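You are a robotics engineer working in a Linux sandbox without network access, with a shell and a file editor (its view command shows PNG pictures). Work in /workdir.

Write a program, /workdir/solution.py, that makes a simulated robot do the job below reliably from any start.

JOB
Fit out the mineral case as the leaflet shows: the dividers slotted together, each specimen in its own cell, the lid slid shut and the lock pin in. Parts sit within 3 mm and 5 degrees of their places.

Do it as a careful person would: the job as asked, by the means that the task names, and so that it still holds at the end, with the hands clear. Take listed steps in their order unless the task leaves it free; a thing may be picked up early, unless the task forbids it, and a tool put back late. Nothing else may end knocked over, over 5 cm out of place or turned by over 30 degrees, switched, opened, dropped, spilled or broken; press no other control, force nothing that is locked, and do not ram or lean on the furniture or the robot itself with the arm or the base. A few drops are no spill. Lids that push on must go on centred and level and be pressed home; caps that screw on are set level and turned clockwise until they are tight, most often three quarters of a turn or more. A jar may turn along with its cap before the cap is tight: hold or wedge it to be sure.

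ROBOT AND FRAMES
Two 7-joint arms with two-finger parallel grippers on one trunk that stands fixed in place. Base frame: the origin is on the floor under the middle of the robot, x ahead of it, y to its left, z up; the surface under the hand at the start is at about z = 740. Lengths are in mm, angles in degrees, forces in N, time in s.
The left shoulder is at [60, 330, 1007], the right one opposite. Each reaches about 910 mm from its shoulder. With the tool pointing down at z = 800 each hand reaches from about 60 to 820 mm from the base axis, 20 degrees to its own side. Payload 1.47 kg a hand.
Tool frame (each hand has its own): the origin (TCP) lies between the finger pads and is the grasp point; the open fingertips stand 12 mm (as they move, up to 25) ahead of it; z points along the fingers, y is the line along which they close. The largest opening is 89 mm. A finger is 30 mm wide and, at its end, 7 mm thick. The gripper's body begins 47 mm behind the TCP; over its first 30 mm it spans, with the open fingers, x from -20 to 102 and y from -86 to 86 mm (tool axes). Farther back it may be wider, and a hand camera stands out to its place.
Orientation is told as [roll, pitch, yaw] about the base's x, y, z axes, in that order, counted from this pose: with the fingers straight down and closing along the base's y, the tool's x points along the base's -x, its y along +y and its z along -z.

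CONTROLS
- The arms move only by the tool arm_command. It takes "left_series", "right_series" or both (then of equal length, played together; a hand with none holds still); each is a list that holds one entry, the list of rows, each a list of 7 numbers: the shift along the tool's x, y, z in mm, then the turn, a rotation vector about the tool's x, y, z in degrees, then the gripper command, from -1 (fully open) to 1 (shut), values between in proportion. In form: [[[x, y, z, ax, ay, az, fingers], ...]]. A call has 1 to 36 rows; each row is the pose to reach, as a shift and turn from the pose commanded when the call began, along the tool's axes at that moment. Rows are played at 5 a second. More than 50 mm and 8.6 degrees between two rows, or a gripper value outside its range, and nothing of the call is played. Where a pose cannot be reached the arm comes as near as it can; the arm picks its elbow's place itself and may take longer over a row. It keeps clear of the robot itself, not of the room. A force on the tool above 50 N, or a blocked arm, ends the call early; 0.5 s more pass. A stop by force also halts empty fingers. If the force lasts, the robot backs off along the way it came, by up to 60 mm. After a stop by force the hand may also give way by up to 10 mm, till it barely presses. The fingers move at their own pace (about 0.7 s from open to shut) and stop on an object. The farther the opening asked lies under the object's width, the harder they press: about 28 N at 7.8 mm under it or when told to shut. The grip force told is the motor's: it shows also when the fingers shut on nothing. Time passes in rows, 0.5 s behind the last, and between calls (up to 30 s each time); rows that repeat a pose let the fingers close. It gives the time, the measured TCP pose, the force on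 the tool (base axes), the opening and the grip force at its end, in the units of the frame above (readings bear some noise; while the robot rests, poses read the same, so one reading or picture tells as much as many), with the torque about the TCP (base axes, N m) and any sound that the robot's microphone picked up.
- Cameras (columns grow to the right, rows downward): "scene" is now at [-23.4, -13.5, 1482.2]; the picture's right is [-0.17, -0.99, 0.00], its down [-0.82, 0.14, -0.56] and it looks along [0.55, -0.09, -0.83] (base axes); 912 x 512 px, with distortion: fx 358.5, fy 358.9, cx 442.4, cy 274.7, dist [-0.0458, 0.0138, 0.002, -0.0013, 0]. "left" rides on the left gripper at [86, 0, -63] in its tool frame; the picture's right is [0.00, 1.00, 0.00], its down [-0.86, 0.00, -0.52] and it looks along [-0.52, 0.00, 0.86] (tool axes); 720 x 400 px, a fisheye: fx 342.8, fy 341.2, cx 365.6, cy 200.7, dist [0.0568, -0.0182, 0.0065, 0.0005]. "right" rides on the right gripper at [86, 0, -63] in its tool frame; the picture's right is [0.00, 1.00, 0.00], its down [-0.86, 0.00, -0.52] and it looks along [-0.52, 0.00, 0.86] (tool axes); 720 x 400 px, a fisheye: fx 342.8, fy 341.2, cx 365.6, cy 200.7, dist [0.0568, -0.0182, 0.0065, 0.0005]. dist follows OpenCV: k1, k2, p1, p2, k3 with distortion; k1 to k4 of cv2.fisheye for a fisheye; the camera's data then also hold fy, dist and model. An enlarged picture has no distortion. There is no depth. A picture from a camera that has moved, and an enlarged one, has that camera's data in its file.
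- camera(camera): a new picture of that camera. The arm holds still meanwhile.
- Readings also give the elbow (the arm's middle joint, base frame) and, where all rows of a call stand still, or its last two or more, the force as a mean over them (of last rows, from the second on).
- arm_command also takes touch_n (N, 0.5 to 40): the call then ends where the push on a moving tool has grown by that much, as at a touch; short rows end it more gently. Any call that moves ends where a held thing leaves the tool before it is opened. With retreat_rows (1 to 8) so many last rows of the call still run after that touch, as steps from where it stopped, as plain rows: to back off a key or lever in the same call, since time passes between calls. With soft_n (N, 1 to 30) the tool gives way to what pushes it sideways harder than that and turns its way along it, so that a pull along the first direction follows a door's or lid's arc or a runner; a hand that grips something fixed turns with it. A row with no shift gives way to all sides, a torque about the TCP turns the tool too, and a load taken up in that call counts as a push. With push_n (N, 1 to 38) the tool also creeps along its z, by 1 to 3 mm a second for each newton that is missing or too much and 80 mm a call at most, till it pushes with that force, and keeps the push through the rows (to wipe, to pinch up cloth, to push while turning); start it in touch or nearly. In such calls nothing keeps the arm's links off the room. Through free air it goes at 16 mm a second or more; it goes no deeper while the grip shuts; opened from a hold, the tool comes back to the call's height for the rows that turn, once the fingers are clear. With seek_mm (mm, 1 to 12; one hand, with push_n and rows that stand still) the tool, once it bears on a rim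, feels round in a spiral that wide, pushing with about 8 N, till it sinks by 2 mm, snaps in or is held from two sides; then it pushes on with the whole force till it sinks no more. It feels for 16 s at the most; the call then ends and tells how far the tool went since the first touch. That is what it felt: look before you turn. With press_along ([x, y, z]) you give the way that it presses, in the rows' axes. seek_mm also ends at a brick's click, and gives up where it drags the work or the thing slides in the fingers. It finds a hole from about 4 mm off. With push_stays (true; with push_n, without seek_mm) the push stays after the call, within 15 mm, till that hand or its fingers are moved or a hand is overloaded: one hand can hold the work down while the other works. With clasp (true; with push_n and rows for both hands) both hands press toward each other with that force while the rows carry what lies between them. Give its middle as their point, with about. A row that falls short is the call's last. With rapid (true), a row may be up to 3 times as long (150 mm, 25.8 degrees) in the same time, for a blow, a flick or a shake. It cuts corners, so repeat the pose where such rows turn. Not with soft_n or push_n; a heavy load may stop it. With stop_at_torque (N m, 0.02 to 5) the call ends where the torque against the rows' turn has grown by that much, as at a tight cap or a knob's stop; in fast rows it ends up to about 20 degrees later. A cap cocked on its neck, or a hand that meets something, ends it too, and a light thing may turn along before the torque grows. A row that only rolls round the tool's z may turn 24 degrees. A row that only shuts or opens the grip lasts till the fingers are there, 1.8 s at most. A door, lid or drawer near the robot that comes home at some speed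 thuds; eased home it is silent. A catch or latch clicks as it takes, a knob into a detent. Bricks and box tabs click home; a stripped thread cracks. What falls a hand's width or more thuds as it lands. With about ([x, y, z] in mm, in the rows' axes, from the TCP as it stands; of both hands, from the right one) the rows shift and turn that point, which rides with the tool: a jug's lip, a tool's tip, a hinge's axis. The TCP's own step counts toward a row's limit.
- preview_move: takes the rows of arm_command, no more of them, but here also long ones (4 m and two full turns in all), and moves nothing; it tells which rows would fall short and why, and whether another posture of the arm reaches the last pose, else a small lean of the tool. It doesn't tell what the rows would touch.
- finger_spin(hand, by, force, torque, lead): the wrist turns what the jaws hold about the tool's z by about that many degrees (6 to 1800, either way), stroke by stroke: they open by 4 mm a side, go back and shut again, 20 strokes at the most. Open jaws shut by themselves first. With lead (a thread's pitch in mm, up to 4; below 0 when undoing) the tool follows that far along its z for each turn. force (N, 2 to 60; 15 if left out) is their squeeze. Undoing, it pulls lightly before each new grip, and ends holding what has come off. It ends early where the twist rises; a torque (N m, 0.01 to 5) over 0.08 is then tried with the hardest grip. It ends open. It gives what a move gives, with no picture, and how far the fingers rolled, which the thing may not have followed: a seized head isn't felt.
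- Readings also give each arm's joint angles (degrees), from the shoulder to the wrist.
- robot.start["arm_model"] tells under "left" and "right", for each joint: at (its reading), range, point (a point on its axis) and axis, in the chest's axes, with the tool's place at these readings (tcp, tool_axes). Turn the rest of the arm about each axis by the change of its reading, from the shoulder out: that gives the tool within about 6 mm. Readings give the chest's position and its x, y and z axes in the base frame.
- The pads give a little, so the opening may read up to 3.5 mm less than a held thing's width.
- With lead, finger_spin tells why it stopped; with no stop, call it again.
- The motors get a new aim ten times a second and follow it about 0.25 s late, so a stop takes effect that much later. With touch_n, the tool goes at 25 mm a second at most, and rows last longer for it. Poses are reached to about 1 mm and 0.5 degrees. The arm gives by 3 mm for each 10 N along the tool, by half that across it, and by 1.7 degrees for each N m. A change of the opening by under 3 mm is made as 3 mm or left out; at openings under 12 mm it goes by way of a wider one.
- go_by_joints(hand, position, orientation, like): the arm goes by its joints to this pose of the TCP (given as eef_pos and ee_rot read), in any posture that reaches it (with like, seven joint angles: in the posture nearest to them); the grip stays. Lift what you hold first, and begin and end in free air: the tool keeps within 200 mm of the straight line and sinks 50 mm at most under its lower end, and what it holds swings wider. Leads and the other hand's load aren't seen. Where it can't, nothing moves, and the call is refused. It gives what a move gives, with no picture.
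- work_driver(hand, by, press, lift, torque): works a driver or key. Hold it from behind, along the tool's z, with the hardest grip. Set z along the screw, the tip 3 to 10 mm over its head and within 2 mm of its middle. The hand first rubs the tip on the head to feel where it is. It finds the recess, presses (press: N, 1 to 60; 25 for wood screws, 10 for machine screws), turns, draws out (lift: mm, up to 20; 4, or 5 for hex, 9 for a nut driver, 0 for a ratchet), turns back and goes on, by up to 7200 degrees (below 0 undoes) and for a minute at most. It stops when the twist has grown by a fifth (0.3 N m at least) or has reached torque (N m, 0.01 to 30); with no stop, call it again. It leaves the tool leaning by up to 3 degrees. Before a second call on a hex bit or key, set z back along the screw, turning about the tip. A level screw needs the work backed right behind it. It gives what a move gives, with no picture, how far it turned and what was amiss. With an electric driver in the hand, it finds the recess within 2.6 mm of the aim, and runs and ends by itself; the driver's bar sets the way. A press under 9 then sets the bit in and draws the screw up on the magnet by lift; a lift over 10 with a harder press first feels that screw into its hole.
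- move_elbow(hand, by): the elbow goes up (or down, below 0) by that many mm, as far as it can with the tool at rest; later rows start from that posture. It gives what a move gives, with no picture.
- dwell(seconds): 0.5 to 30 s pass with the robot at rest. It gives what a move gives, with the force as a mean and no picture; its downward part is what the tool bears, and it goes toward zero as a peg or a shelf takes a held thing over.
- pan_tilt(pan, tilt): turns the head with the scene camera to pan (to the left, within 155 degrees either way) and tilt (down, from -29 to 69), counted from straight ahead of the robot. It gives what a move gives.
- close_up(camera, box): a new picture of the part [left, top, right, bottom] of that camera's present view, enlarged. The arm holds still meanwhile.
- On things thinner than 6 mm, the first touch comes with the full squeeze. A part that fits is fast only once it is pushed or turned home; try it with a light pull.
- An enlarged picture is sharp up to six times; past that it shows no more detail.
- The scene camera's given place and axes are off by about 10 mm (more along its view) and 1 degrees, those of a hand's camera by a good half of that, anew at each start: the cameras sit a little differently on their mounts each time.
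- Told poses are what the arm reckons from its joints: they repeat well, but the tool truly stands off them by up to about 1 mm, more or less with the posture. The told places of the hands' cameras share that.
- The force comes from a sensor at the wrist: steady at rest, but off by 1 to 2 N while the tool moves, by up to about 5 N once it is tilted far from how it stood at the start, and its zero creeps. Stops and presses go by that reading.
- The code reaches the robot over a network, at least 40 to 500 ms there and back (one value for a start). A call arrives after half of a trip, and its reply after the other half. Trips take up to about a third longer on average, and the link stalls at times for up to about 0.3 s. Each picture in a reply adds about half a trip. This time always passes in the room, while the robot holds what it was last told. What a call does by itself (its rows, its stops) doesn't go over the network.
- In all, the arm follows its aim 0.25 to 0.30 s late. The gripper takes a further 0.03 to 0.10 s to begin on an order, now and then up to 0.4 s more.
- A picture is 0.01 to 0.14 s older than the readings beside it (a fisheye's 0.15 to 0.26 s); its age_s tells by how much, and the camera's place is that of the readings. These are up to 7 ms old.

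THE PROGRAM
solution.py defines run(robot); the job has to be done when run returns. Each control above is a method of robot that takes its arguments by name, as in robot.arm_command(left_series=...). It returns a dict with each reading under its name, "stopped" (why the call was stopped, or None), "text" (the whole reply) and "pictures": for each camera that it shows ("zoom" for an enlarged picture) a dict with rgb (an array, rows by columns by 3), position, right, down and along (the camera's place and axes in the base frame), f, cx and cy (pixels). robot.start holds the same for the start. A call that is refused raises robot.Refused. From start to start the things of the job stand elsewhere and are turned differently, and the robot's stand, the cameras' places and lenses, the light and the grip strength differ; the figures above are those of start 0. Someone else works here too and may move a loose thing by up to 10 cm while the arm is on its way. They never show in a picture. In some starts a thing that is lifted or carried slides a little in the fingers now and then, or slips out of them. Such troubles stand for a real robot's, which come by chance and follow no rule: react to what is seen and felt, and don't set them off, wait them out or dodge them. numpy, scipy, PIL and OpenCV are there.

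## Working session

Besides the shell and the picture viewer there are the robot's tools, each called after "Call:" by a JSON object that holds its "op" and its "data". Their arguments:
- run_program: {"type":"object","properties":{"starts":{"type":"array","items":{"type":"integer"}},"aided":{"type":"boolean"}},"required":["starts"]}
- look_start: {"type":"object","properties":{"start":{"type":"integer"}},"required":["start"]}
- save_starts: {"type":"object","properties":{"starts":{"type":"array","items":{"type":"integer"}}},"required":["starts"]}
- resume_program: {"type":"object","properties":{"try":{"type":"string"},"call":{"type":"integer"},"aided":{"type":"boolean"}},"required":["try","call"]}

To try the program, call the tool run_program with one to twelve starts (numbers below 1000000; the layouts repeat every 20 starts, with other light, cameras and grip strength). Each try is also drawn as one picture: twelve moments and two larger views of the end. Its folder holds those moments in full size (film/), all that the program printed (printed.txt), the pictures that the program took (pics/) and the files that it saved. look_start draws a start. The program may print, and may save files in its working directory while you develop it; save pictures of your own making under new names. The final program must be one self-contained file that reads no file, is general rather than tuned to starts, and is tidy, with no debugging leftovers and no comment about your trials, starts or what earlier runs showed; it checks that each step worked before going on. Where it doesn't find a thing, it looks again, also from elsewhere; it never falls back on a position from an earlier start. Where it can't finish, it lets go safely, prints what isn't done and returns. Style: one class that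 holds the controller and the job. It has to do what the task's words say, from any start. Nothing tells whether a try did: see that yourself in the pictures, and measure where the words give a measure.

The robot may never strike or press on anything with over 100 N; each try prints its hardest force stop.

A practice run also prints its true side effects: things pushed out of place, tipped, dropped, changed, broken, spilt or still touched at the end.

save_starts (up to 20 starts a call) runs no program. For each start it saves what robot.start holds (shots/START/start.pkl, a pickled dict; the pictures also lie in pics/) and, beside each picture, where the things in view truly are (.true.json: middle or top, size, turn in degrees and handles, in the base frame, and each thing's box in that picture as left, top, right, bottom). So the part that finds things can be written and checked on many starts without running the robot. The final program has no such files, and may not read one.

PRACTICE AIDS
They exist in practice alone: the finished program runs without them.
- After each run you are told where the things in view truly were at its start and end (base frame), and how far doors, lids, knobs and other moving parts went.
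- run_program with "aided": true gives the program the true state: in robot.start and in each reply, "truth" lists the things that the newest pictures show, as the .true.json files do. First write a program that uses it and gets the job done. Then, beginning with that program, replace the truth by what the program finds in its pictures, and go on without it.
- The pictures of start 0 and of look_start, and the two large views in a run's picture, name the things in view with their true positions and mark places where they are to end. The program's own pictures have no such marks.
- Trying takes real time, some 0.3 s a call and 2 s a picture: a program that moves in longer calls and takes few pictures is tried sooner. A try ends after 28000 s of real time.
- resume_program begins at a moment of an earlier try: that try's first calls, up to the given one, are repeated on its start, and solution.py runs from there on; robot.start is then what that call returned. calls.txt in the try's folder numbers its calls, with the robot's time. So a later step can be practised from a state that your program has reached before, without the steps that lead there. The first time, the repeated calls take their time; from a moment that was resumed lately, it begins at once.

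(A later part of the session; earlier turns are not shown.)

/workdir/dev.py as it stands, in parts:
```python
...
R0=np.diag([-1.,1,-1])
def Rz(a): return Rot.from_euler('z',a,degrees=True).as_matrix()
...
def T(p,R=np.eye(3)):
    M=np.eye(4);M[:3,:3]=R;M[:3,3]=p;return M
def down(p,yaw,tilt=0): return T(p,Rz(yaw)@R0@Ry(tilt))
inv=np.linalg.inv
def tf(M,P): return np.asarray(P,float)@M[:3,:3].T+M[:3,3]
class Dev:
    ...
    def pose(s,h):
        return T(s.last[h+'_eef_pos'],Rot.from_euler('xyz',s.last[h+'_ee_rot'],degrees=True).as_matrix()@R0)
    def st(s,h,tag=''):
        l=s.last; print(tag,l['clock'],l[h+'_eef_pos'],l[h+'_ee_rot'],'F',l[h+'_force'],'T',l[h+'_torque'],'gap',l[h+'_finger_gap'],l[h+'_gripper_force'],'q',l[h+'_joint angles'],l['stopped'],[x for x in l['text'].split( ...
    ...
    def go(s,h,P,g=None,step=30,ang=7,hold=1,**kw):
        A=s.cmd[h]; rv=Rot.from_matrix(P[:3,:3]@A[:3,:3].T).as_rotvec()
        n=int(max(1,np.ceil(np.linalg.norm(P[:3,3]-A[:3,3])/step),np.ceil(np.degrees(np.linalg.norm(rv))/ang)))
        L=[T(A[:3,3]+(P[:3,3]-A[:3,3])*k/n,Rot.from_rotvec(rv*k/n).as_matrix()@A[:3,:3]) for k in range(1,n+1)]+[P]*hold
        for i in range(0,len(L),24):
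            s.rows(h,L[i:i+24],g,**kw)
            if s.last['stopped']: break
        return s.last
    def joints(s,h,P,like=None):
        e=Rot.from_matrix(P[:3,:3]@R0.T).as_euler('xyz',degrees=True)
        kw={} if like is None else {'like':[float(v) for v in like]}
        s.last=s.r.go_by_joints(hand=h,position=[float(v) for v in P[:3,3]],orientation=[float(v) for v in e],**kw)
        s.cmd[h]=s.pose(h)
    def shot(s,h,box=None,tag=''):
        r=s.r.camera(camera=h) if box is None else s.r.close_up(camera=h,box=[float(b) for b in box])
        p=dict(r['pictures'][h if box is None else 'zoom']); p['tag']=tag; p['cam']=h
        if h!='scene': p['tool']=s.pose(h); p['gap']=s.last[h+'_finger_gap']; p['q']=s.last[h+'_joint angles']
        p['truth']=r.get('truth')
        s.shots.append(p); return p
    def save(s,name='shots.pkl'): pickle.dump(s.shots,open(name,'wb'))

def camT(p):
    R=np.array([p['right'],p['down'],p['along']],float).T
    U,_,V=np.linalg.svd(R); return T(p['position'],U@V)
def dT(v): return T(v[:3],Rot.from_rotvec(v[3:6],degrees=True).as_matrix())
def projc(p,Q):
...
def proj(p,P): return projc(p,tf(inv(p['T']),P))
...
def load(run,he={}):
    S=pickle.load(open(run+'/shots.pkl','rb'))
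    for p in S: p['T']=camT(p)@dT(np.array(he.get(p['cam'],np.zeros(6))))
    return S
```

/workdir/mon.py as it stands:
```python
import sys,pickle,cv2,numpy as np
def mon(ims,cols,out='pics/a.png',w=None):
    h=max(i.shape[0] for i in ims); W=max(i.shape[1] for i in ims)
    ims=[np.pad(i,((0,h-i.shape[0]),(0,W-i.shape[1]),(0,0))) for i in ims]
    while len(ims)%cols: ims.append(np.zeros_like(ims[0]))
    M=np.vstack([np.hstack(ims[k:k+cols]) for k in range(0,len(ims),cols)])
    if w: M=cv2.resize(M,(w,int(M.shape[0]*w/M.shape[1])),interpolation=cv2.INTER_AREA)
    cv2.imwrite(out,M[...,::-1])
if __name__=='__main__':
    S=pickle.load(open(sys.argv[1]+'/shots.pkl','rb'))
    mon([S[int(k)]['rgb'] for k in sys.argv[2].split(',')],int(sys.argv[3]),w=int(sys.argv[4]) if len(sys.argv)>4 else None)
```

```bash
cd /workdir; python3 -c "
from dev import *
S=load('runs/004_start5')
for p in S[4::1]:
    M=inv(p['tool'])@p['T']; print(np.round(M[:3,3],2),np.round(Rot.from_matrix(M[:3,:3]).as_euler('xyz',degrees=True),2),np.round(p['tool'][:3,3],1), p['position'])
for s in range(0,20,4):
    d=pickle.load(open(f'shots/{s}/start.pkl','rb'))
    for h in ('left','right'):
        t=T(d[h+'_eef_pos'],Rot.from_euler('xyz',d[h+'_ee_rot'],degrees=True).as_matrix()@R0);p=d['pictures'][h]
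        M=inv(t)@camT(p);print(s,h,np.round(M[:3,3],2),np.round(Rot.from_matrix(M[:3,:3]).as_euler('xyz',degrees=True),2),p['f'],p['cx'],p['cy'],p['dist'])
" | cut -c1-150
```

```text
[ 86.56  -1.14 -63.46] [-3.120e+01 -7.000e-02  8.999e+01] [ 555.8 -158.7  948.1] [ 642.7 -157.9 1011.1]
[ 86.56  -1.04 -63.36] [-3.120e+01 -7.000e-02  8.999e+01] [ 555.8 -158.7  948.1] [ 642.7 -158.  1011. ]
[ 86.6  -1.2 -62.7] [-31.07   0.13  89.89] [ 495.6 -218.2  948.6] [ 496.5 -304.8 1011.3]
[ 86.6  -1.2 -62.6] [-31.06   0.14  89.87] [ 495.6 -218.2  948.6] [ 496.5 -304.8 1011.2]
[ 85.84  -0.86 -62.65] [-3.106e+01  1.000e-02  8.986e+01] [ 439.5 -179.2  948.3] [ 359.  -208.7 1011.1]
[ 85.88  -0.95 -62.75] [-3.108e+01 -1.000e-02  8.985e+01] [ 439.5 -179.2  948.3] [ 359.  -208.8 1011.2]
[ 86.61  -0.52 -62.55] [-3.113e+01  4.000e-02  9.003e+01] [ 496.6 -176.8  878.6] [ 497.3 -263.3  941.3]
[ 86.61  -0.52 -62.65] [-3.112e+01  4.000e-02  9.004e+01] [ 496.6 -176.8  878.6] [ 497.3 -263.3  941.4]
[ 86.9   -0.81 -62.91] [-3.127e+01 -3.000e-02  8.998e+01] [ 513.9 -158.8  878.5] [ 600.8 -157.7  941.4]
[ 86.8   -0.81 -62.81] [-3.127e+01 -3.000e-02  8.999e+01] [ 513.9 -158.8  878.5] [ 600.7 -157.7  941.3]
[ 86.29  -0.71 -62.75] [-31.18  -0.14  89.95] [ 496.6 -140.5  878.4] [496.6 -54.1 941. ]
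[ 86.29  -0.71 -62.65] [-31.19  -0.14  89.97] [ 496.6 -140.5  878.4] [496.6 -54.1 940.9]
[ 86.49  -0.61 -62.75] [-31.2   -0.11  89.98] [496.4 -98.6 948.9] [ 496.5  -12.  1011.5]
[ 86.39  -0.61 -62.65] [-31.2   -0.13  89.98] [496.4 -98.6 948.9] [ 496.5  -12.1 1011.4]
[ 87.09  -0.62 -62.85] [-31.18  -0.12  89.98] [ 399.8 -403.7  899.4] [ 399.9 -316.5  962.1]
[ 87.19  -0.62 -62.85] [-31.17  -0.12  89.99] [ 399.8 -403.7  899.4] [ 399.9 -316.4  962.1]
[ 86.58  -0.85 -62.6 ] [-3.125e+01  1.000e-02  8.994e+01] [ 442.6 -445.7  899.2] [ 529.4 -445.3  961.5]
[ 86.58  -0.95 -62.7 ] [-3.125e+01  1.000e-02  8.992e+01] [ 442.6 -445.7  899.2] [ 529.4 -445.2  961.6]
[ 86.69  -1.14 -62.85] [-3.112e+01  7.000e-02  8.990e+01] [ 400.2 -486.8  899.1] [ 401.3 -573.6  961.8]
[ 86.69  -1.14 -62.75] [-3.112e+01  8.000e-02  8.989e+01] [ 400.2 -486.8  899.1] [ 401.3 -573.6  961.7]
[ 86.69  -0.79 -63.05] [-3.115e+01  8.000e-02  9.001e+01] [ 590.1 -513.1  898.7] [ 591.  -599.9  961.6]
[ 86.59  -0.79 -63.05] [-3.114e+01  8.000e-02  9.000e+01] [ 590.1 -513.1  898.7] [ 591.  -599.8  961.6]
[ 86.28  -0.81 -62.7 ] [-3.119e+01  6.000e-02  9.010e+01] [ 632.1 -471.1  898.4] [ 718.6 -470.4  960.8]
[ 86.28  -0.81 -62.8 ] [-3.119e+01  7.000e-02  9.010e+01] [ 632.1 -471.1  898.4] [ 718.6 -470.4  960.9]
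[ 86.89  -0.75 -62.55] [-31.17  -0.1   89.97] [ 590.1 -429.9  899. ] [ 589.5 -342.9  961.4]
[ 86.89  -0.75 -62.65] [-31.18  -0.09  89.99] [ 590.1 -429.9  899. ] [ 589.5 -342.9  961.5]
0 left [ 8.631e+01  6.000e-02 -6.295e+01] [-3.110e+01  3.000e-02  8.994e+01] 342.8 365.6 200.7 [ 0.0568 -0.0182  0.0065  0.0005]
0 right [ 86.8   -1.05 -62.5 ] [-3.111e+01  5.000e-02  8.999e+01] 342.8 365.6 200.7 [ 0.0568 -0.0182  0.0065  0.0005]
4 left [ 86.2   -0.15 -62.8 ] [-3.108e+01 -1.000e-02  9.002e+01] 342.8 365.6 200.7 [ 0.0568 -0.0182  0.0065  0.0005]
4 right [ 86.7  -0.6 -62.8] [-3.104e+01 -7.000e-02  9.001e+01] 342.8 365.6 200.7 [ 0.0568 -0.0182  0.0065  0.0005]
8 left [ 86.    -0.26 -62.9 ] [-3.112e+01 -3.000e-02  9.000e+01] 342.8 365.6 200.7 [ 0.0568 -0.0182  0.0065  0.0005]
8 right [ 86.6  -1.  -62.6] [-3.121e+01 -3.000e-02  9.000e+01] 342.8 365.6 200.7 [ 0.0568 -0.0182  0.0065  0.0005]
12 left [ 8.59e+01 -5.00e-02 -6.30e+01] [-3.108e+01  7.000e-02  8.996e+01] 342.8 365.6 200.7 [ 0.0568 -0.0182  0.0065  0.0005]
12 right [ 86.7  -1.  -62.8] [-3.116e+01  1.000e-02  8.997e+01] 342.8 365.6 200.7 [ 0.0568 -0.0182  0.0065  0.0005]
16 left [ 86.    -0.11 -62.6 ] [-3.106e+01 -8.000e-02  9.009e+01] 342.8 365.6 200.7 [ 0.0568 -0.0182  0.0065  0.0005]
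16 right [ 86.3   -0.95 -62.65] [-31.01  -0.1   90.03] 342.8 365.6 200.7 [ 0.0568 -0.0182  0.0065  0.0005]
```

```bash
cd /workdir; cat > xs.py <<'E'
from dev import *
from mon import mon
COL=[(1,0,0),(0,1,0),(0,.4,1),(1,1,0),(1,0,1),(0,1,1),(1,1,1)]
def section(V,M,axis,rng,a0,a1,z0,z1,res=0.1,gain=8):
    A,Z=np.meshgrid(np.arange(a0,a1,res),np.arange(z1,z0,-res)); out=np.zeros(A.shape+(3,))
    for p,c in zip(V,COL):
        acc=0;n=0; im=np.log(p['rgb'].astype(np.float32)+12)
        for t in np.linspace(*rng,25):
            P=np.stack([A*0+t,A,Z] if axis=='x' else [A,A*0+t,Z],-1)
            uv=proj(p,tf(M,P)).astype(np.float32); ok=(uv[...,0]>1)&(uv[...,1]>1)&(uv[...,0]<im.shape[1]-2)&(uv[...,1]<im.shape[0]-2)
            acc=acc+cv2.remap(im,uv[...,0],uv[...,1],cv2.INTER_CUBIC,borderMode=cv2.BORDER_REPLICATE)*ok[...,None]; n=n+ok
        acc=cv2.GaussianBlur((acc/np.maximum(n,1)[...,None]).astype(np.float32),(0,0),1.5)
        g=np.sqrt((np.gradient(acc,axis=0)**2+np.gradient(acc,axis=1)**2).sum(-1))*(n>10)
        pk=(g>=cv2.dilate(g.astype(np.float32),np.ones((1,3)))-1e-7)
        out+=np.clip(g*gain/res*.5,0,1)[...,None]*cv2.dilate(pk.astype(np.uint8),np.ones((1,2)))[...,None]*np.array(c)
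    out=(np.clip(out,0,1)*255).astype(np.uint8).copy()
    for a in range(int(np.ceil(a0/5))*5,int(a1),5):
        x=int(round((a-a0)/res)); out[::4,x]=110; cv2.putText(out,str(a),(x+2,12),0,.4,(255,255,255))
    for z in range(int(np.ceil(z0/5))*5,int(z1),5):
        y=int(round((z1-z)/res)); out[min(y,len(out)-1),::4]=110; cv2.putText(out,str(z),(2,y-2),0,.4,(255,255,255))
    return out
def he(tx,ty,tz,r):
    return [ty,-0.855*tx-0.518*tz,-0.518*tx+0.855*tz,*r]
if __name__=='__main__':
    S=load('runs/004_start5',{'right':he(-3.87,-3.18,0,[-.28,.28,.17])})
    M=T([495,-158,740],Rz(-90)); V=[S[k] for k in (5,7,9,11,13,15,17)]
    mon([section(V,M,'x',(-45,-10),-100,-65,-3,56,gain=4),section(V,M,'x',(-45,-10),65,100,-3,56,gain=4),section(V,M,'y',(-20,-8),-130,-95,-3,56,gain=4),section(V,M,'y',(-20,-8),92,127,-3,56,gain=4)],4)
E
python3 xs.py
```

```text
(no output)
```

View /workdir/pics/a.png

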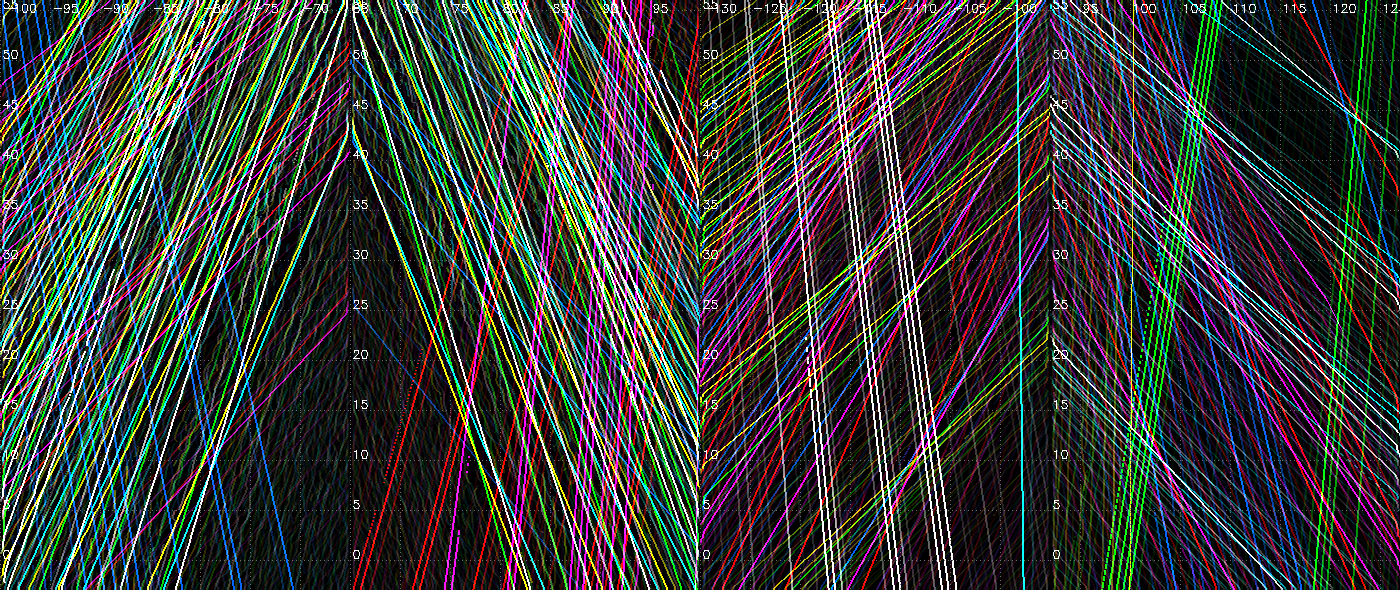

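```bash
cd /workdir; cat >> dev.py <<'E'

MOUNT=T([86,0,-63],Rot.from_euler('xyz',[-31.1,0,90],degrees=True).as_matrix())
def viewpose(tgt,yaw,tilt,dist):
    P=down([0,0,0],yaw,tilt); C=P@MOUNT; P[:3,3]=np.array(tgt)-C[:3,2]*dist-C[:3,3]; return P
def zoom(d,h,X,half,tag=''):
    p=dict(d.r.start['pictures'][h]); p['T']=d.pose(h)@MOUNT; u=proj(p,np.array(X,float))
    u=np.clip(u,half,np.array([720,400])-half)
    return d.shot(h,[u[0]-half,u[1]-half,u[0]+half,u[1]+half],tag)
E
cat > solution.py <<'E'
import sys,os; sys.path.insert(0,'/workdir')
from dev import *
def run(robot):
    d=Dev(robot)
    d.joints('left',down([250,520,1050],180),[30,-20,0,100,0,90,0])
    d.joints('right',down([450,-300,1000],180),[30,-20,0,100,0,90,0])
    h='right'; M=T([495,-158,740],Rz(-90))
    for yaw,tilt in ((90,0),(90,-35),(180,0),(135,-30),(180,-35),(270,0),(270,-35),(180,28)):
        d.go(h,viewpose(tf(M,[20,0,30]),yaw,tilt,260)); d.st(h)
        d.shot(h,[180,30,540,390],'case')
        zoom(d,h,tf(M,[105,-80,40]),55,'corner'); zoom(d,h,tf(M,[105,80,40]),55,'corner')
    for yaw,tilt in ((180,0),(90,0),(90,-35),(135,-30),(270,0),(270,-30)):
        d.go(h,viewpose([595,-465,745],yaw,tilt,280)); d.st(h)
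        d.shot(h,[180,30,540,390],'lid'); zoom(d,h,[520,-370,745],70,'lidc');zoom(d,h,[530,-590,745],70,'lidc')
    d.go(h,down([495,-158,850],180))
    for g in (-1,0,0.5,0.85,1):
        d.go(h,down([495,-158,850],180),g,hold=5); d.shot(h,[230,200,500,400],'finger')
        d.go(h,down([420,-10,790],180)+T([0,0,60])-np.eye(4)); d.go(h,down([420,10,775],90))
        z=0
        d.go(h,down([420,10,745],90),step=2,touch_n=4); d.st(h,'table g=%g'%g)
        d.last=robot.dwell(seconds=0.5); d.st(h)
        d.go(h,down([420,10,850],90))
    for name,p,z in (('floor',[0,0],15),('low',[113,30],46),('top',[0,-88],56)):
        P=tf(M,[*p,0]); yaw=180 if name=='low' else 90
        d.go(h,down([*P[:2],850],yaw)); d.go(h,down([*P[:2],740+z+27],yaw)); d.go(h,down([*P[:2],740+z],yaw),step=2,touch_n=4); d.st(h,name)
        d.last=robot.dwell(seconds=0.5); d.st(h)
        d.go(h,down([*P[:2],850],yaw))
    d.save()
E
```

```text
(no output)
```

Call:
{"op": "run_program", "data": {"starts": [5]}}

```text
start 5: the program ran to its end; ended at 199 s after 109 calls; force stops 0; side effects: none; picture: runs/005_start5/film.png
truly, at the start (base frame, mm): mineral case middle [495.0, -158.0, 765.0], turned -90.0 degrees; short divider middle [340.0, -445.0, 757.0], turned -90.0 degrees; short divider middle [370.0, -445.0, 757.0], turned -90.0 degrees; short divider middle [400.0, -445.0, 757.0], turned -90.0 degrees; long divider middle [430.0, -445.0, 757.0], turned -90.0 degrees; long divider middle [460.0, -445.0, 757.0], turned -90.0 degrees; pyrite specimen middle [460.0, 305.0, 755.0], turned -23.0 degrees; malachite specimen middle [637.0, 327.0, 755.0], turned 160.0 degrees; quartz specimen middle [585.0, 217.0, 755.0], turned -55.0 degrees; garnet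 specimen middle [339.0, -52.0, 753.0], turned -101.0 degrees; lapis specimen middle [504.0, 65.0, 754.0], turned -87.0 degrees; calcite specimen middle [582.0, 128.0, 753.0], turned -125.0 degrees; obsidian specimen middle [363.0, 296.0, 755.0], turned 169.0 degrees; sulphur specimen middle [343.0, 95.0, 755.0], turned -174.0 degrees; amethyst specimen middle [470.0, 224.0, 755.0], turned -56.0 degrees; galena specimen middle [632.0, -140.0, 754.0], turned 172.0 degrees
truly, at the end (base frame, mm): mineral case middle [495.0, -158.0, 765.0], turned -90.0 degrees; short divider middle [340.0, -445.0, 757.0], turned -90.0 degrees; short divider middle [370.0, -445.0, 757.0], turned -90.0 degrees; short divider middle [400.0, -445.0, 757.0], turned -90.0 degrees; long divider middle [430.0, -445.0, 757.0], turned -90.0 degrees; long divider middle [460.0, -445.0, 757.0], turned -90.0 degrees; pyrite specimen middle [460.0, 305.0, 755.0], turned -23.0 degrees; malachite specimen middle [637.0, 327.0, 755.0], turned 160.0 degrees; quartz specimen middle [585.0, 217.0, 755.0], turned -55.0 degrees; garnet specimen middle [339.0, -52.0, 753.0], turned -101.0 degrees; lapis specimen middle [504.0, 65.0, 754.0], turned -87.0 degrees; calcite specimen middle [582.0, 128.0, 753.0], turned -125.0 degrees; obsidian specimen middle [363.0, 296.0, 755.0], turned 169.0 degrees; sulphur specimen middle [343.0, 95.0, 755.0], turned -174.0 degrees; amethyst specimen middle [470.0, 224.0, 755.0], turned -56.0 degrees; galena specimen middle [632.0, -140.0, 754.0], turned 172.0 degrees
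0.4, 0.1, -0.1] T [-0.02, 0.07, -0.01] gap 0.0 22.8 q [59.1, 24.6, -15.7, 122.7, 11.7, 34.0, 125.0] stopped in row 7 (right hand): the force on the tool changed by as much as was asked; the commanded pose now lies on the row's line, as far along as the tool got ["stopped in row 7 (right hand): the force on the tool changed by as much as was asked; the commanded pose now lies on the row's line, as far along as the tool got"]
 166.8 [420.1, 9.7, 764.1] [0.0, -0.1, 90.0] F [0.2, -0.1, 0.1] T [-0.01, 0.04, -0.01] gap 0.0 23.3 q [59.0, 24.6, -15.6, 122.8, 11.7, 33.9, 125.0] None []
floor 175.5 [494.0, -157.8, 771.2] [0.0, -0.1, 90.0] F [0.3, -0.1, 0.0] T [0.01, 0.04, -0.02] gap 0.0 22.3 q [43.8, 20.2, -21.7, 129.0, 13.8, 32.8, 101.6] stopped in row 8 (right hand): the force on the tool changed by as much as was asked; the commanded pose now lies on the row's line, as far along as the tool got ["stopped in row 8 (right hand): the force on the tool changed by as much as was asked; the commanded pose now lies on the row's line, as far along as the tool got"]
 176.9 [494.0, -157.8, 771.2] [0.0, -0.1, 90.0] F [-0.4, -0.3, 1.6] T [-0.04, 0.03, -0.01] gap 0.0 22.6 q [43.8, 20.2, -21.7, 129.0, 13.8, 32.8, 101.6] None []
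low 186.2 [526.0, -271.4, 805.2] [-0.2, 0.0, 179.8] F [0.2, -0.1, 0.0] T [0.01, 0.04, -0.01] gap 0.0 22.6 q [26.2, 15.4, -19.2, 128.0, 8.6, 37.7, 1.1] stopped in row 7 (right hand): the force on the tool changed by as much as was asked; the commanded pose now lies on the row's line, as far along as the tool got ["stopped in row 7 (right hand): the force on the tool changed by as much as was asked; the commanded pose now lies on the row's line, as far along as the tool got"]
 187.6 [525.9, -271.4, 805.2] [-0.2, 0.0, 179.8] F [0.2, -0.1, -0.1] T [0.02, 0.04, -0.01] gap 0.0 22.9 q [26.3, 15.4, -19.2, 128.0, 8.6, 37.7, 1.1] None []
top 196.3 [405.7, -158.2, 815.2] [-0.3, 0.2, 90.4] F [-0.5, -0.5, 1.7] T [0.02, 0.03, 0.0] gap 0.0 22.4 q [37.4, -0.2, -10.9, 145.7, -0.6, 34.4, 116.6] stopped in row 6 (right hand): the force on the tool changed by as much as was asked; the commanded pose now lies on the row's line, as far along as the tool got ["stopped in row 6 (right hand): the force on the tool changed by as much as was asked; the commanded pose now lies on the row's line, as far along as the tool got"]
 197.7 [405.7, -158.2, 815.2] [-0.3, 0.2, 90.4] F [0.0, -0.1, 0.0] T [0.01, 0.0, -0.02] gap 0.0 22.8 q [37.4, -0.2, -10.9, 145.7, -0.6, 34.4, 116.6] None []
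```

```bash
cd /workdir; grep -E "^table|^floor|^low|^top" runs/005_start5/printed.txt | cut -c1-125; python3 - <<'E'
from dev import *
from mon import mon
S=load('runs/005_start5')
print([(i,p['tag']) for i,p in enumerate(S)])
mon([S[k]['rgb'] for k in (4,5,10,13,28,29)],3,w=1800)
E
```

```text
table g=-1 97.5 [509.1, 36.9, 753.1] [-0.8, -0.6, 73.7] F [0.2, -0.3, 0.9] T [0.02, 0.08, 0.0] gap 88.7 0.0 q [44.0, 37.2, -5
table g=0 114.9 [419.8, 9.9, 763.6] [0.0, 0.0, 90.1] F [0.1, 0.1, 0.3] T [-0.02, 0.02, -0.01] gap 44.3 0.1 q [48.6, 23.8, -5.
table g=0.5 131.6 [420.4, 10.6, 765.4] [-0.2, 0.2, 89.9] F [-0.2, 0.2, 0.2] T [-0.03, -0.01, -0.01] gap 22.3 0.3 q [51.4, 23.
table g=0.85 148.5 [420.2, 9.8, 764.8] [0.2, -0.1, 90.0] F [0.1, 0.1, 0.3] T [0.0, -0.01, -0.01] gap 6.5 0.1 q [55.5, 24.2, -
table g=1 165.4 [420.1, 9.7, 764.1] [0.0, 0.0, 90.0] F [0.4, 0.1, -0.1] T [-0.02, 0.07, -0.01] gap 0.0 22.8 q [59.1, 24.6, -1
floor 175.5 [494.0, -157.8, 771.2] [0.0, -0.1, 90.0] F [0.3, -0.1, 0.0] T [0.01, 0.04, -0.02] gap 0.0 22.3 q [43.8, 20.2, -21
low 186.2 [526.0, -271.4, 805.2] [-0.2, 0.0, 179.8] F [0.2, -0.1, 0.0] T [0.01, 0.04, -0.01] gap 0.0 22.6 q [26.2, 15.4, -19.
top 196.3 [405.7, -158.2, 815.2] [-0.3, 0.2, 90.4] F [-0.5, -0.5, 1.7] T [0.02, 0.03, 0.0] gap 0.0 22.4 q [37.4, -0.2, -10.9,
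[(0, 'case'), (1, 'corner'), (2, 'corner'), (3, 'case'), (4, 'corner'), (5, 'corner'), (6, 'case'), (7, 'corner'), (8, 'corner'), (9, 'case'), (10, 'corner'), (11, 'corner'), (12, 'case'), (13, 'corner'), (14, 'corner'), (15, 'case'), (16, 'corner'), (17, 'corner'), (18, 'case'), (19, 'corner'), (20, 'corner'), (21, 'case'), (22, 'corner'), (23, 'corner'), (24, 'lid'), (25, 'lidc'), (26, 'lidc'), (27, 'lid'), (28, 'lidc'), (29, 'lidc'), (30, 'lid'), (31, 'lidc'), (32, 'lidc'), (33, 'lid'), (34, 'lidc'), (35, 'lidc'), (36, 'lid'), (37, 'lidc'), (38, 'lidc'), (39, 'lid'), (40, 'lidc'), (41, 'lidc'), (42, 'finger'), (43, 'finger'), (44, 'finger'), (45, 'finger'), (46, 'finger')]
```

View /workdir/pics/a.png

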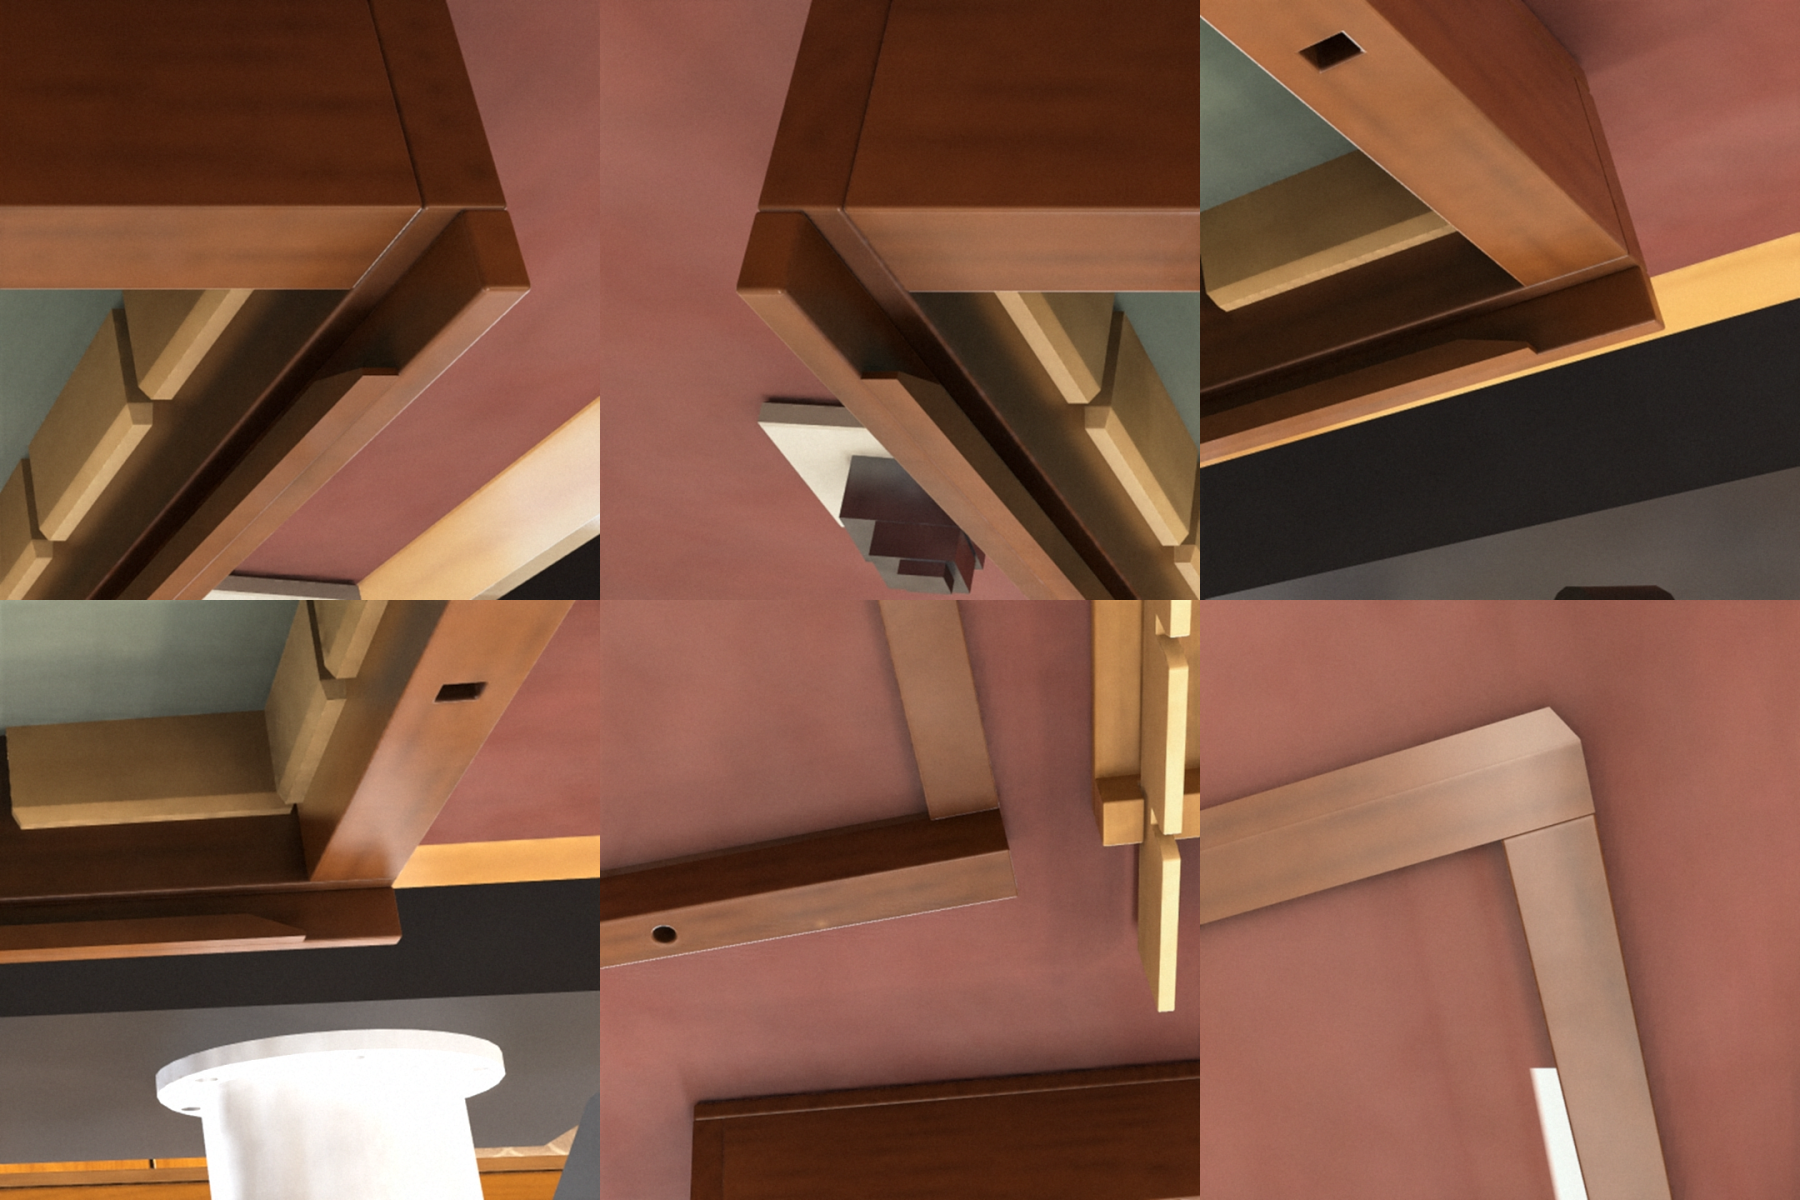

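```bash
cd /workdir; head -16 runs/005_start5/printed.txt | cut -c1-420 | sed -E 's/F \[[^]]*\] T \[[^]]*\]//' 
```

```text
 11.4 [495.0, -226.2, 929.9] [0.1, 0.0, 90.2]  gap 88.7 0.1 q [1.8, -1.8, 11.5, 125.4, 0.5, 56.5, 102.8] None []
 15.6 [495.6, -309.7, 872.8] [-0.1, -35.2, 90.1]  gap 88.7 0.0 q [-10.7, 7.3, -1.8, 128.2, 40.6, 60.5, 51.8] None []
 21.4 [543.4, -177.9, 930.2] [0.0, -0.1, -179.9]  gap 88.7 0.2 q [6.5, 9.2, 11.5, 112.1, -2.1, 58.9, 18.9] None []
 26.0 [581.6, -264.1, 884.9] [-0.3, -30.0, 135.2]  gap 88.7 0.0 q [-4.9, 32.5, 4.1, 86.5, 18.4, 83.8, 38.1] None []
 30.2 [616.7, -193.3, 876.5] [0.2, -33.8, 171.5]  gap 88.7 0.0 q [7.6, 72.5, 9.2, 17.9, 3.1, 121.6, 22.2] None ['right hand out of reach, approached as far as the arm can: row 6 (row 6: the arm is stretched; short by 5.0 mm and 2.0 degrees)']
 36.2 [492.7, -126.8, 929.1] [1.2, -0.4, -98.5]  gap 88.7 0.2 q [-1.9, 3.7, 27.9, 119.7, -3.2, 56.3, -53.8] None []
 40.2 [506.4, -45.2, 872.0] [1.1, -35.4, -99.0]  gap 88.7 0.1 q [26.0, 41.4, 24.3, 78.2, -34.7, 95.4, -25.6] None []
 46.4 [453.4, -169.8, 932.9] [0.3, 29.1, 171.9]  gap 88.7 0.1 q [4.6, -20.8, 22.0, 151.7, -21.3, 25.1, 52.6] None []
 51.8 [601.0, -481.6, 925.4] [0.0, 1.0, 171.7]  gap 88.7 0.0 q [-6.9, 19.1, -10.1, 99.9, 3.9, 60.4, -10.0] None []
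 57.5 [534.0, -531.3, 925.2] [-1.0, 0.2, 81.5]  gap 88.7 0.0 q [-1.6, 10.9, -22.8, 111.9, 5.1, 57.2, 71.8] None []
 61.8 [522.4, -621.5, 860.4] [-1.6, -34.6, 82.6]  gap 88.7 0.1 q [-30.0, 37.2, -18.6, 86.2, 38.4, 84.0, 37.6] None []
 66.6 [607.0, -591.7, 871.1] [-1.2, -30.0, 119.1]  gap 88.7 0.0 q [-30.6, 70.7, -9.3, 22.1, 24.2, 113.5, 30.1] None ['right hand out of reach, approached as far as the arm can: row 6 (row 6: the arm is stretched; short by 5.0 mm and 2.0 degrees)']
 74.5 [556.3, -413.0, 924.9] [0.8, 0.6, -106.4]  gap 88.7 0.1 q [-15.9, 8.1, 6.5, 114.5, -0.6, 56.6, -82.7] None []
 78.5 [580.3, -335.8, 872.6] [1.1, -29.3, -106.9]  gap 88.7 0.0 q [3.4, 24.6, 7.8, 101.7, -31.4, 70.7, -47.5] None []
table g=-1 97.5 [509.1, 36.9, 753.1] [-0.8, -0.6, 73.7]  gap 88.7 0.0 q [44.0, 37.2, -5.2, 102.5, 4.3, 39.5, 142.9] stopped in row 16 (right hand): the force on the tool changed by as much as was asked; the commanded pose now lies on the row's line, as far along as the tool got ["stopped in row 16 (right hand): the force on the tool changed by as much as was asked; the commanded 
 98.9 [509.2, 37.0, 753.2] [-0.9, -0.7, 73.7]  gap 88.7 0.0 q [44.1, 37.2, -5.2, 102.6, 4.3, 39.4, 143.0] None []
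```

```bash
cd /workdir
cat > fit.py <<'E'
from dev import *
from mon import mon
from xs import he
from scipy.optimize import least_squares
def samples(segs,step):
    P=[];D=[];I=[]
    for i,(a,b,n) in enumerate(segs):
        a=np.array(a,float);b=np.array(b,float);t=(np.arange(n)+.5)/n
        P.append(a+t[:,None]*(b-a));D.append(np.tile((b-a)/np.linalg.norm(b-a),(n,1)));I+= [i]*n
    return np.vstack(P),np.vstack(D),np.array(I)
def hidden(P,eye,boxes,m=0.5):
    B=np.array(boxes,float);lo=np.minimum(B[:,0::2],B[:,1::2])+m;hi=np.maximum(B[:,0::2],B[:,1::2])-m
    d=(eye-P)[:,None,:]+1e-9;t0=(lo-P[:,None])/d;t1=(hi-P[:,None])/d
    a=np.minimum(t0,t1).max(-1);b=np.maximum(t0,t1).min(-1)
    return ((b>np.maximum(a,0))&(a<1)).any(1)
FING=[(-17,17,42,90,-80,15),(-17,17,-90,-42,-80,15)]
def measure(p,M,P,D,boxes,rng):
    if 'L' not in p: p['L']=cv2.GaussianBlur(np.sqrt(p['rgb'].astype(np.float32)+4),(0,0),0.9)
    W=tf(M,P);uv=proj(p,W);t=proj(p,tf(M,P+D*.5))-uv;t/=np.linalg.norm(t,axis=1)[:,None];n=np.c_[-t[:,1],t[:,0]]
    ok=~hidden(P,tf(inv(M),p['T'][:3,3]),boxes)&(uv.min(1)>10)&(uv[:,0]<p['rgb'].shape[1]-10)&(uv[:,1]<p['rgb'].shape[0]-10)
    if 'tool' in p: ok&=~hidden(tf(inv(p['tool']),W),MOUNT[:3,3],FING,-2)
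    sc=p['f']/np.linalg.norm(W-p['T'][:3,3],axis=1); R=int(np.ceil(rng*sc.mean()))+2
    s=np.arange(-R,R+.1,.5);acc=0
    for k in(-3,-1.5,0,1.5,3):
        q=(uv[:,None]+s[None,:,None]*n[:,None]+k*t[:,None]).astype(np.float32); acc=acc+cv2.remap(p['L'],q[...,0],q[...,1],cv2.INTER_CUBIC)/5
    g=np.linalg.norm(acc[:,2:]-acc[:,:-2],axis=-1);s=s[1:-1]
    pk=(g[:,1:-1]>=g[:,2:])&(g[:,1:-1]>g[:,:-2]);k=(g[:,1:-1]*pk*np.exp(-.5*(s[1:-1]/(R*.6))**2)).argmax(1)+1;r=np.arange(len(k))
    a,b,c=g[r,k-1],g[r,k],g[r,k+1];off=s[k]+.25*(a-c)/np.minimum(a-2*b+c,-1e-6)
    ok&=(b>.2)&pk.any(1)
    return ok,uv+n*off[:,None],n,sc,b
def solve(V,model,par,pose,hv,free_he=True,rngs=(3,2,1.2,.8,.6),verbose=True):
    names=list(par);x=np.r_[pose,hv,[par[k] for k in names]];nv=len(V);x=np.r_[x,np.zeros(nv*3)];x0=x.copy()
    def un(x):
        return T([x[0],x[1],740],Rz(x[2])),x[3:9],dict(zip(names,x[9:9+len(names)])),x[9+len(names):].reshape(-1,3)
    def cam(p,h,e):
        C=camT(p)@dT(h);C[:3,3]+=e;return C
    for rng in rngs:
        M,h,q,E=un(x);segs,boxes=model(q);P,D,I=samples(segs,0);O=[]
        for p,e in zip(V,E): p['T']=cam(p,h,e);O.append(measure(p,M,P,D,boxes,rng))
        def res(x):
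            M,h,q,E=un(x);P=tf(M,samples(model(q)[0],0)[0]);out=[]
            for p,e,(ok,uv,n,sc,b) in zip(V,E,O):
                out.append((((projc(p,tf(inv(cam(p,h,e)),P[ok]))-uv[ok])*n[ok]).sum(1))/sc[ok])
            return np.concatenate(out+[E.ravel()*1.0,(x-x0)[9:9+len(names)]*.05,(x-x0)[3:9]*(.01 if free_he else 100)])
        r=least_squares(res,x,loss='cauchy',f_scale=rng/5,max_nfev=12);x=r.x
        if verbose: print(rng,np.percentile(abs(r.fun),[50,75,90]).round(2),len(r.fun))
    M,h,q,E=un(x);print('pose',x[:3].round(2),'he',h.round(2));print({k:round(float(v),2) for k,v in q.items()});print('E',E.round(1).tolist())
    for p,e in zip(V,E): p['T']=cam(p,h,e)
    return M,q,h
def overlay(p,M,model,q):
    segs,boxes=model(q);P,D,I=samples(segs,0);ok,uv,n,sc,b=measure(p,M,P,D,boxes,1);im=p['rgb'].copy()
    vis=~hidden(P,tf(inv(M),p['T'][:3,3]),boxes)
    for u in proj(p,tf(M,P))[vis]: cv2.circle(im,tuple((u*8).round().astype(int).tolist()),10,(0,255,255),-1,cv2.LINE_AA,3)
    return im
def case(q):
    g=lambda *k:[q[a] for a in k];S=[];B=[]
    X,Y,xi0,xi1,yi,lx0,lx1,ly,lz,fz,yg,xr,c,px,py,sw,hx,hw,wz=g(*'X Y xi0 xi1 yi lx0 lx1 ly lz fz yg xr c px py sw hx hw wz'.split());H=51
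    for s in(-1,1):
        S+=[((-X+3,s*Y,H),(X-3,s*Y,H),40),((xi0+3,s*yi,H),(xr-3,s*yi,H),40),((xr+2,s*yg,H),(X-2,s*yg,H),4),((xr,s*(yi+1),H),(xr,s*(yg-1),H),2),((X,s*(yg+1),H),(X,s*(Y-1),H),2)]
        B+=[(-X,X,s*yi,s*Y,0,wz),(-X,X,s*yg,s*Y,0,H),(-X,xr,s*yi,s*Y,46,H)]
        e=[lx0+4]+[c+k*px+t*sw for k in(-1,0,1) for t in(-1,1)]+[lx1-4]
        for a,b in zip(e[::2],e[1::2]):
            S+=[((a+4,s*ly,fz),(b-4,s*ly,fz),8),((a+4,s*ly,lz),(b-4,s*ly,lz),8),((a+4,s*yi,lz),(b-4,s*yi,lz),8)];B.append((a,b,s*ly,s*yi,0,lz))
        for a in e[1:-1]: S.append(((a,s*ly,fz+2),(a,s*ly,lz-5),3))
    for lx,xi in((lx0,xi0),(lx1,xi1)):
        e=[-ly+4]+[k*py+t*sw for k in(-.5,.5) for t in(-1,1)]+[ly-4]
        for a,b in zip(e[::2],e[1::2]):
            S+=[((lx,a+4,fz),(lx,b-4,fz),8),((lx,a+4,lz),(lx,b-4,lz),8),((xi,a+4,lz),(xi,b-4,lz),8)];B.append((lx,xi,a,b,0,lz))
        for a in e[1:-1]: S.append(((lx,a,fz+2),(lx,a,lz-5),3))
    S+=[((-X,-Y+3,H),(-X,Y-3,H),30),((xi0,-yi+3,H),(xi0,yi-3,H),30),((X,-yi+3,wz),(X,yi-3,wz),30),((xi1,-yi+3,wz),(xi1,yi-3,wz),30)]
    for s in(-1,1): S+=[((hx+s*hw,-1.5,wz),(hx+s*hw,1.5,wz),3),((hx-1.5,s*hw,wz),(hx+1.5,s*hw,wz),3)]
    B+=[(-X,xi0,-Y,Y,0,H),(xi1,X,-Y,Y,0,wz)]
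    return S,B
if __name__=='__main__':
    A=load('runs/004_start5');Bq=load('runs/005_start5');V=[A[k] for k in(5,7,11,13,15,17)]+[Bq[k] for k in (0,3,4,5,9,10,12,13,15,18,21)]
    par=dict(X=122.5,Y=92,xi0=-114.5,xi1=104.5,yi=83,lx0=-110.5,lx1=100.5,ly=79,lz=27,fz=7,yg=87,xr=104,c=-5,px=54,py=54,sw=2.4,hx=113.5,hw=3,wz=41)
    M,q,h=solve(V,case,par,[495,-158,-90],he(-3.87,-3.18,0,[-.28,.28,.17]))
    mon([overlay(V[k],M,case,q) for k in(0,1,8,13)],2)
E
time python3 fit.py
```

```text
3 [0.22 1.48 3.58] 7474
2 [0.11 0.36 1.46] 7506
1.2 [0.11 0.27 1.05] 7489
0.8 [0.11 0.25 0.67] 7464
0.6 [0.1  0.25 0.69] 7458
pose [ 494.58 -158.32  -89.88] he [-4.26  1.73  2.94 -0.25  0.37  0.12]
{'X': 123.05, 'Y': 92.39, 'xi0': -113.73, 'xi1': 107.0, 'yi': 83.36, 'lx0': -109.95, 'lx1': 103.27, 'ly': 79.46, 'lz': 27.41, 'fz': 6.76, 'yg': 87.47, 'xr': 105.26, 'c': -3.41, 'px': 54.29, 'py': 54.23, 'sw': 2.36, 'hx': 115.07, 'hw': 2.81, 'wz': 40.89}
E [[0.1, -0.3, -0.2], [0.1, 0.0, 0.4], [-0.2, 0.1, -0.0], [0.0, -0.2, 0.0], [0.1, 0.1, -0.0], [-0.0, -0.0, 0.0], [0.1, 0.0, 0.2], [-0.2, -0.4, 0.4], [-0.3, 0.0, -0.1], [0.1, -0.0, 0.1], [-0.1, -0.2, 0.0], [0.0, 0.0, -0.1], [-0.5, 0.3, -0.6], [-0.0, 0.3, -0.6], [0.0, -0.1, 0.3], [-0.1, -0.4, -0.1], [0.1, 0.1, 0.4]]
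real	0m17.698s
user	0m25.941s
sys	0m0.509s
```

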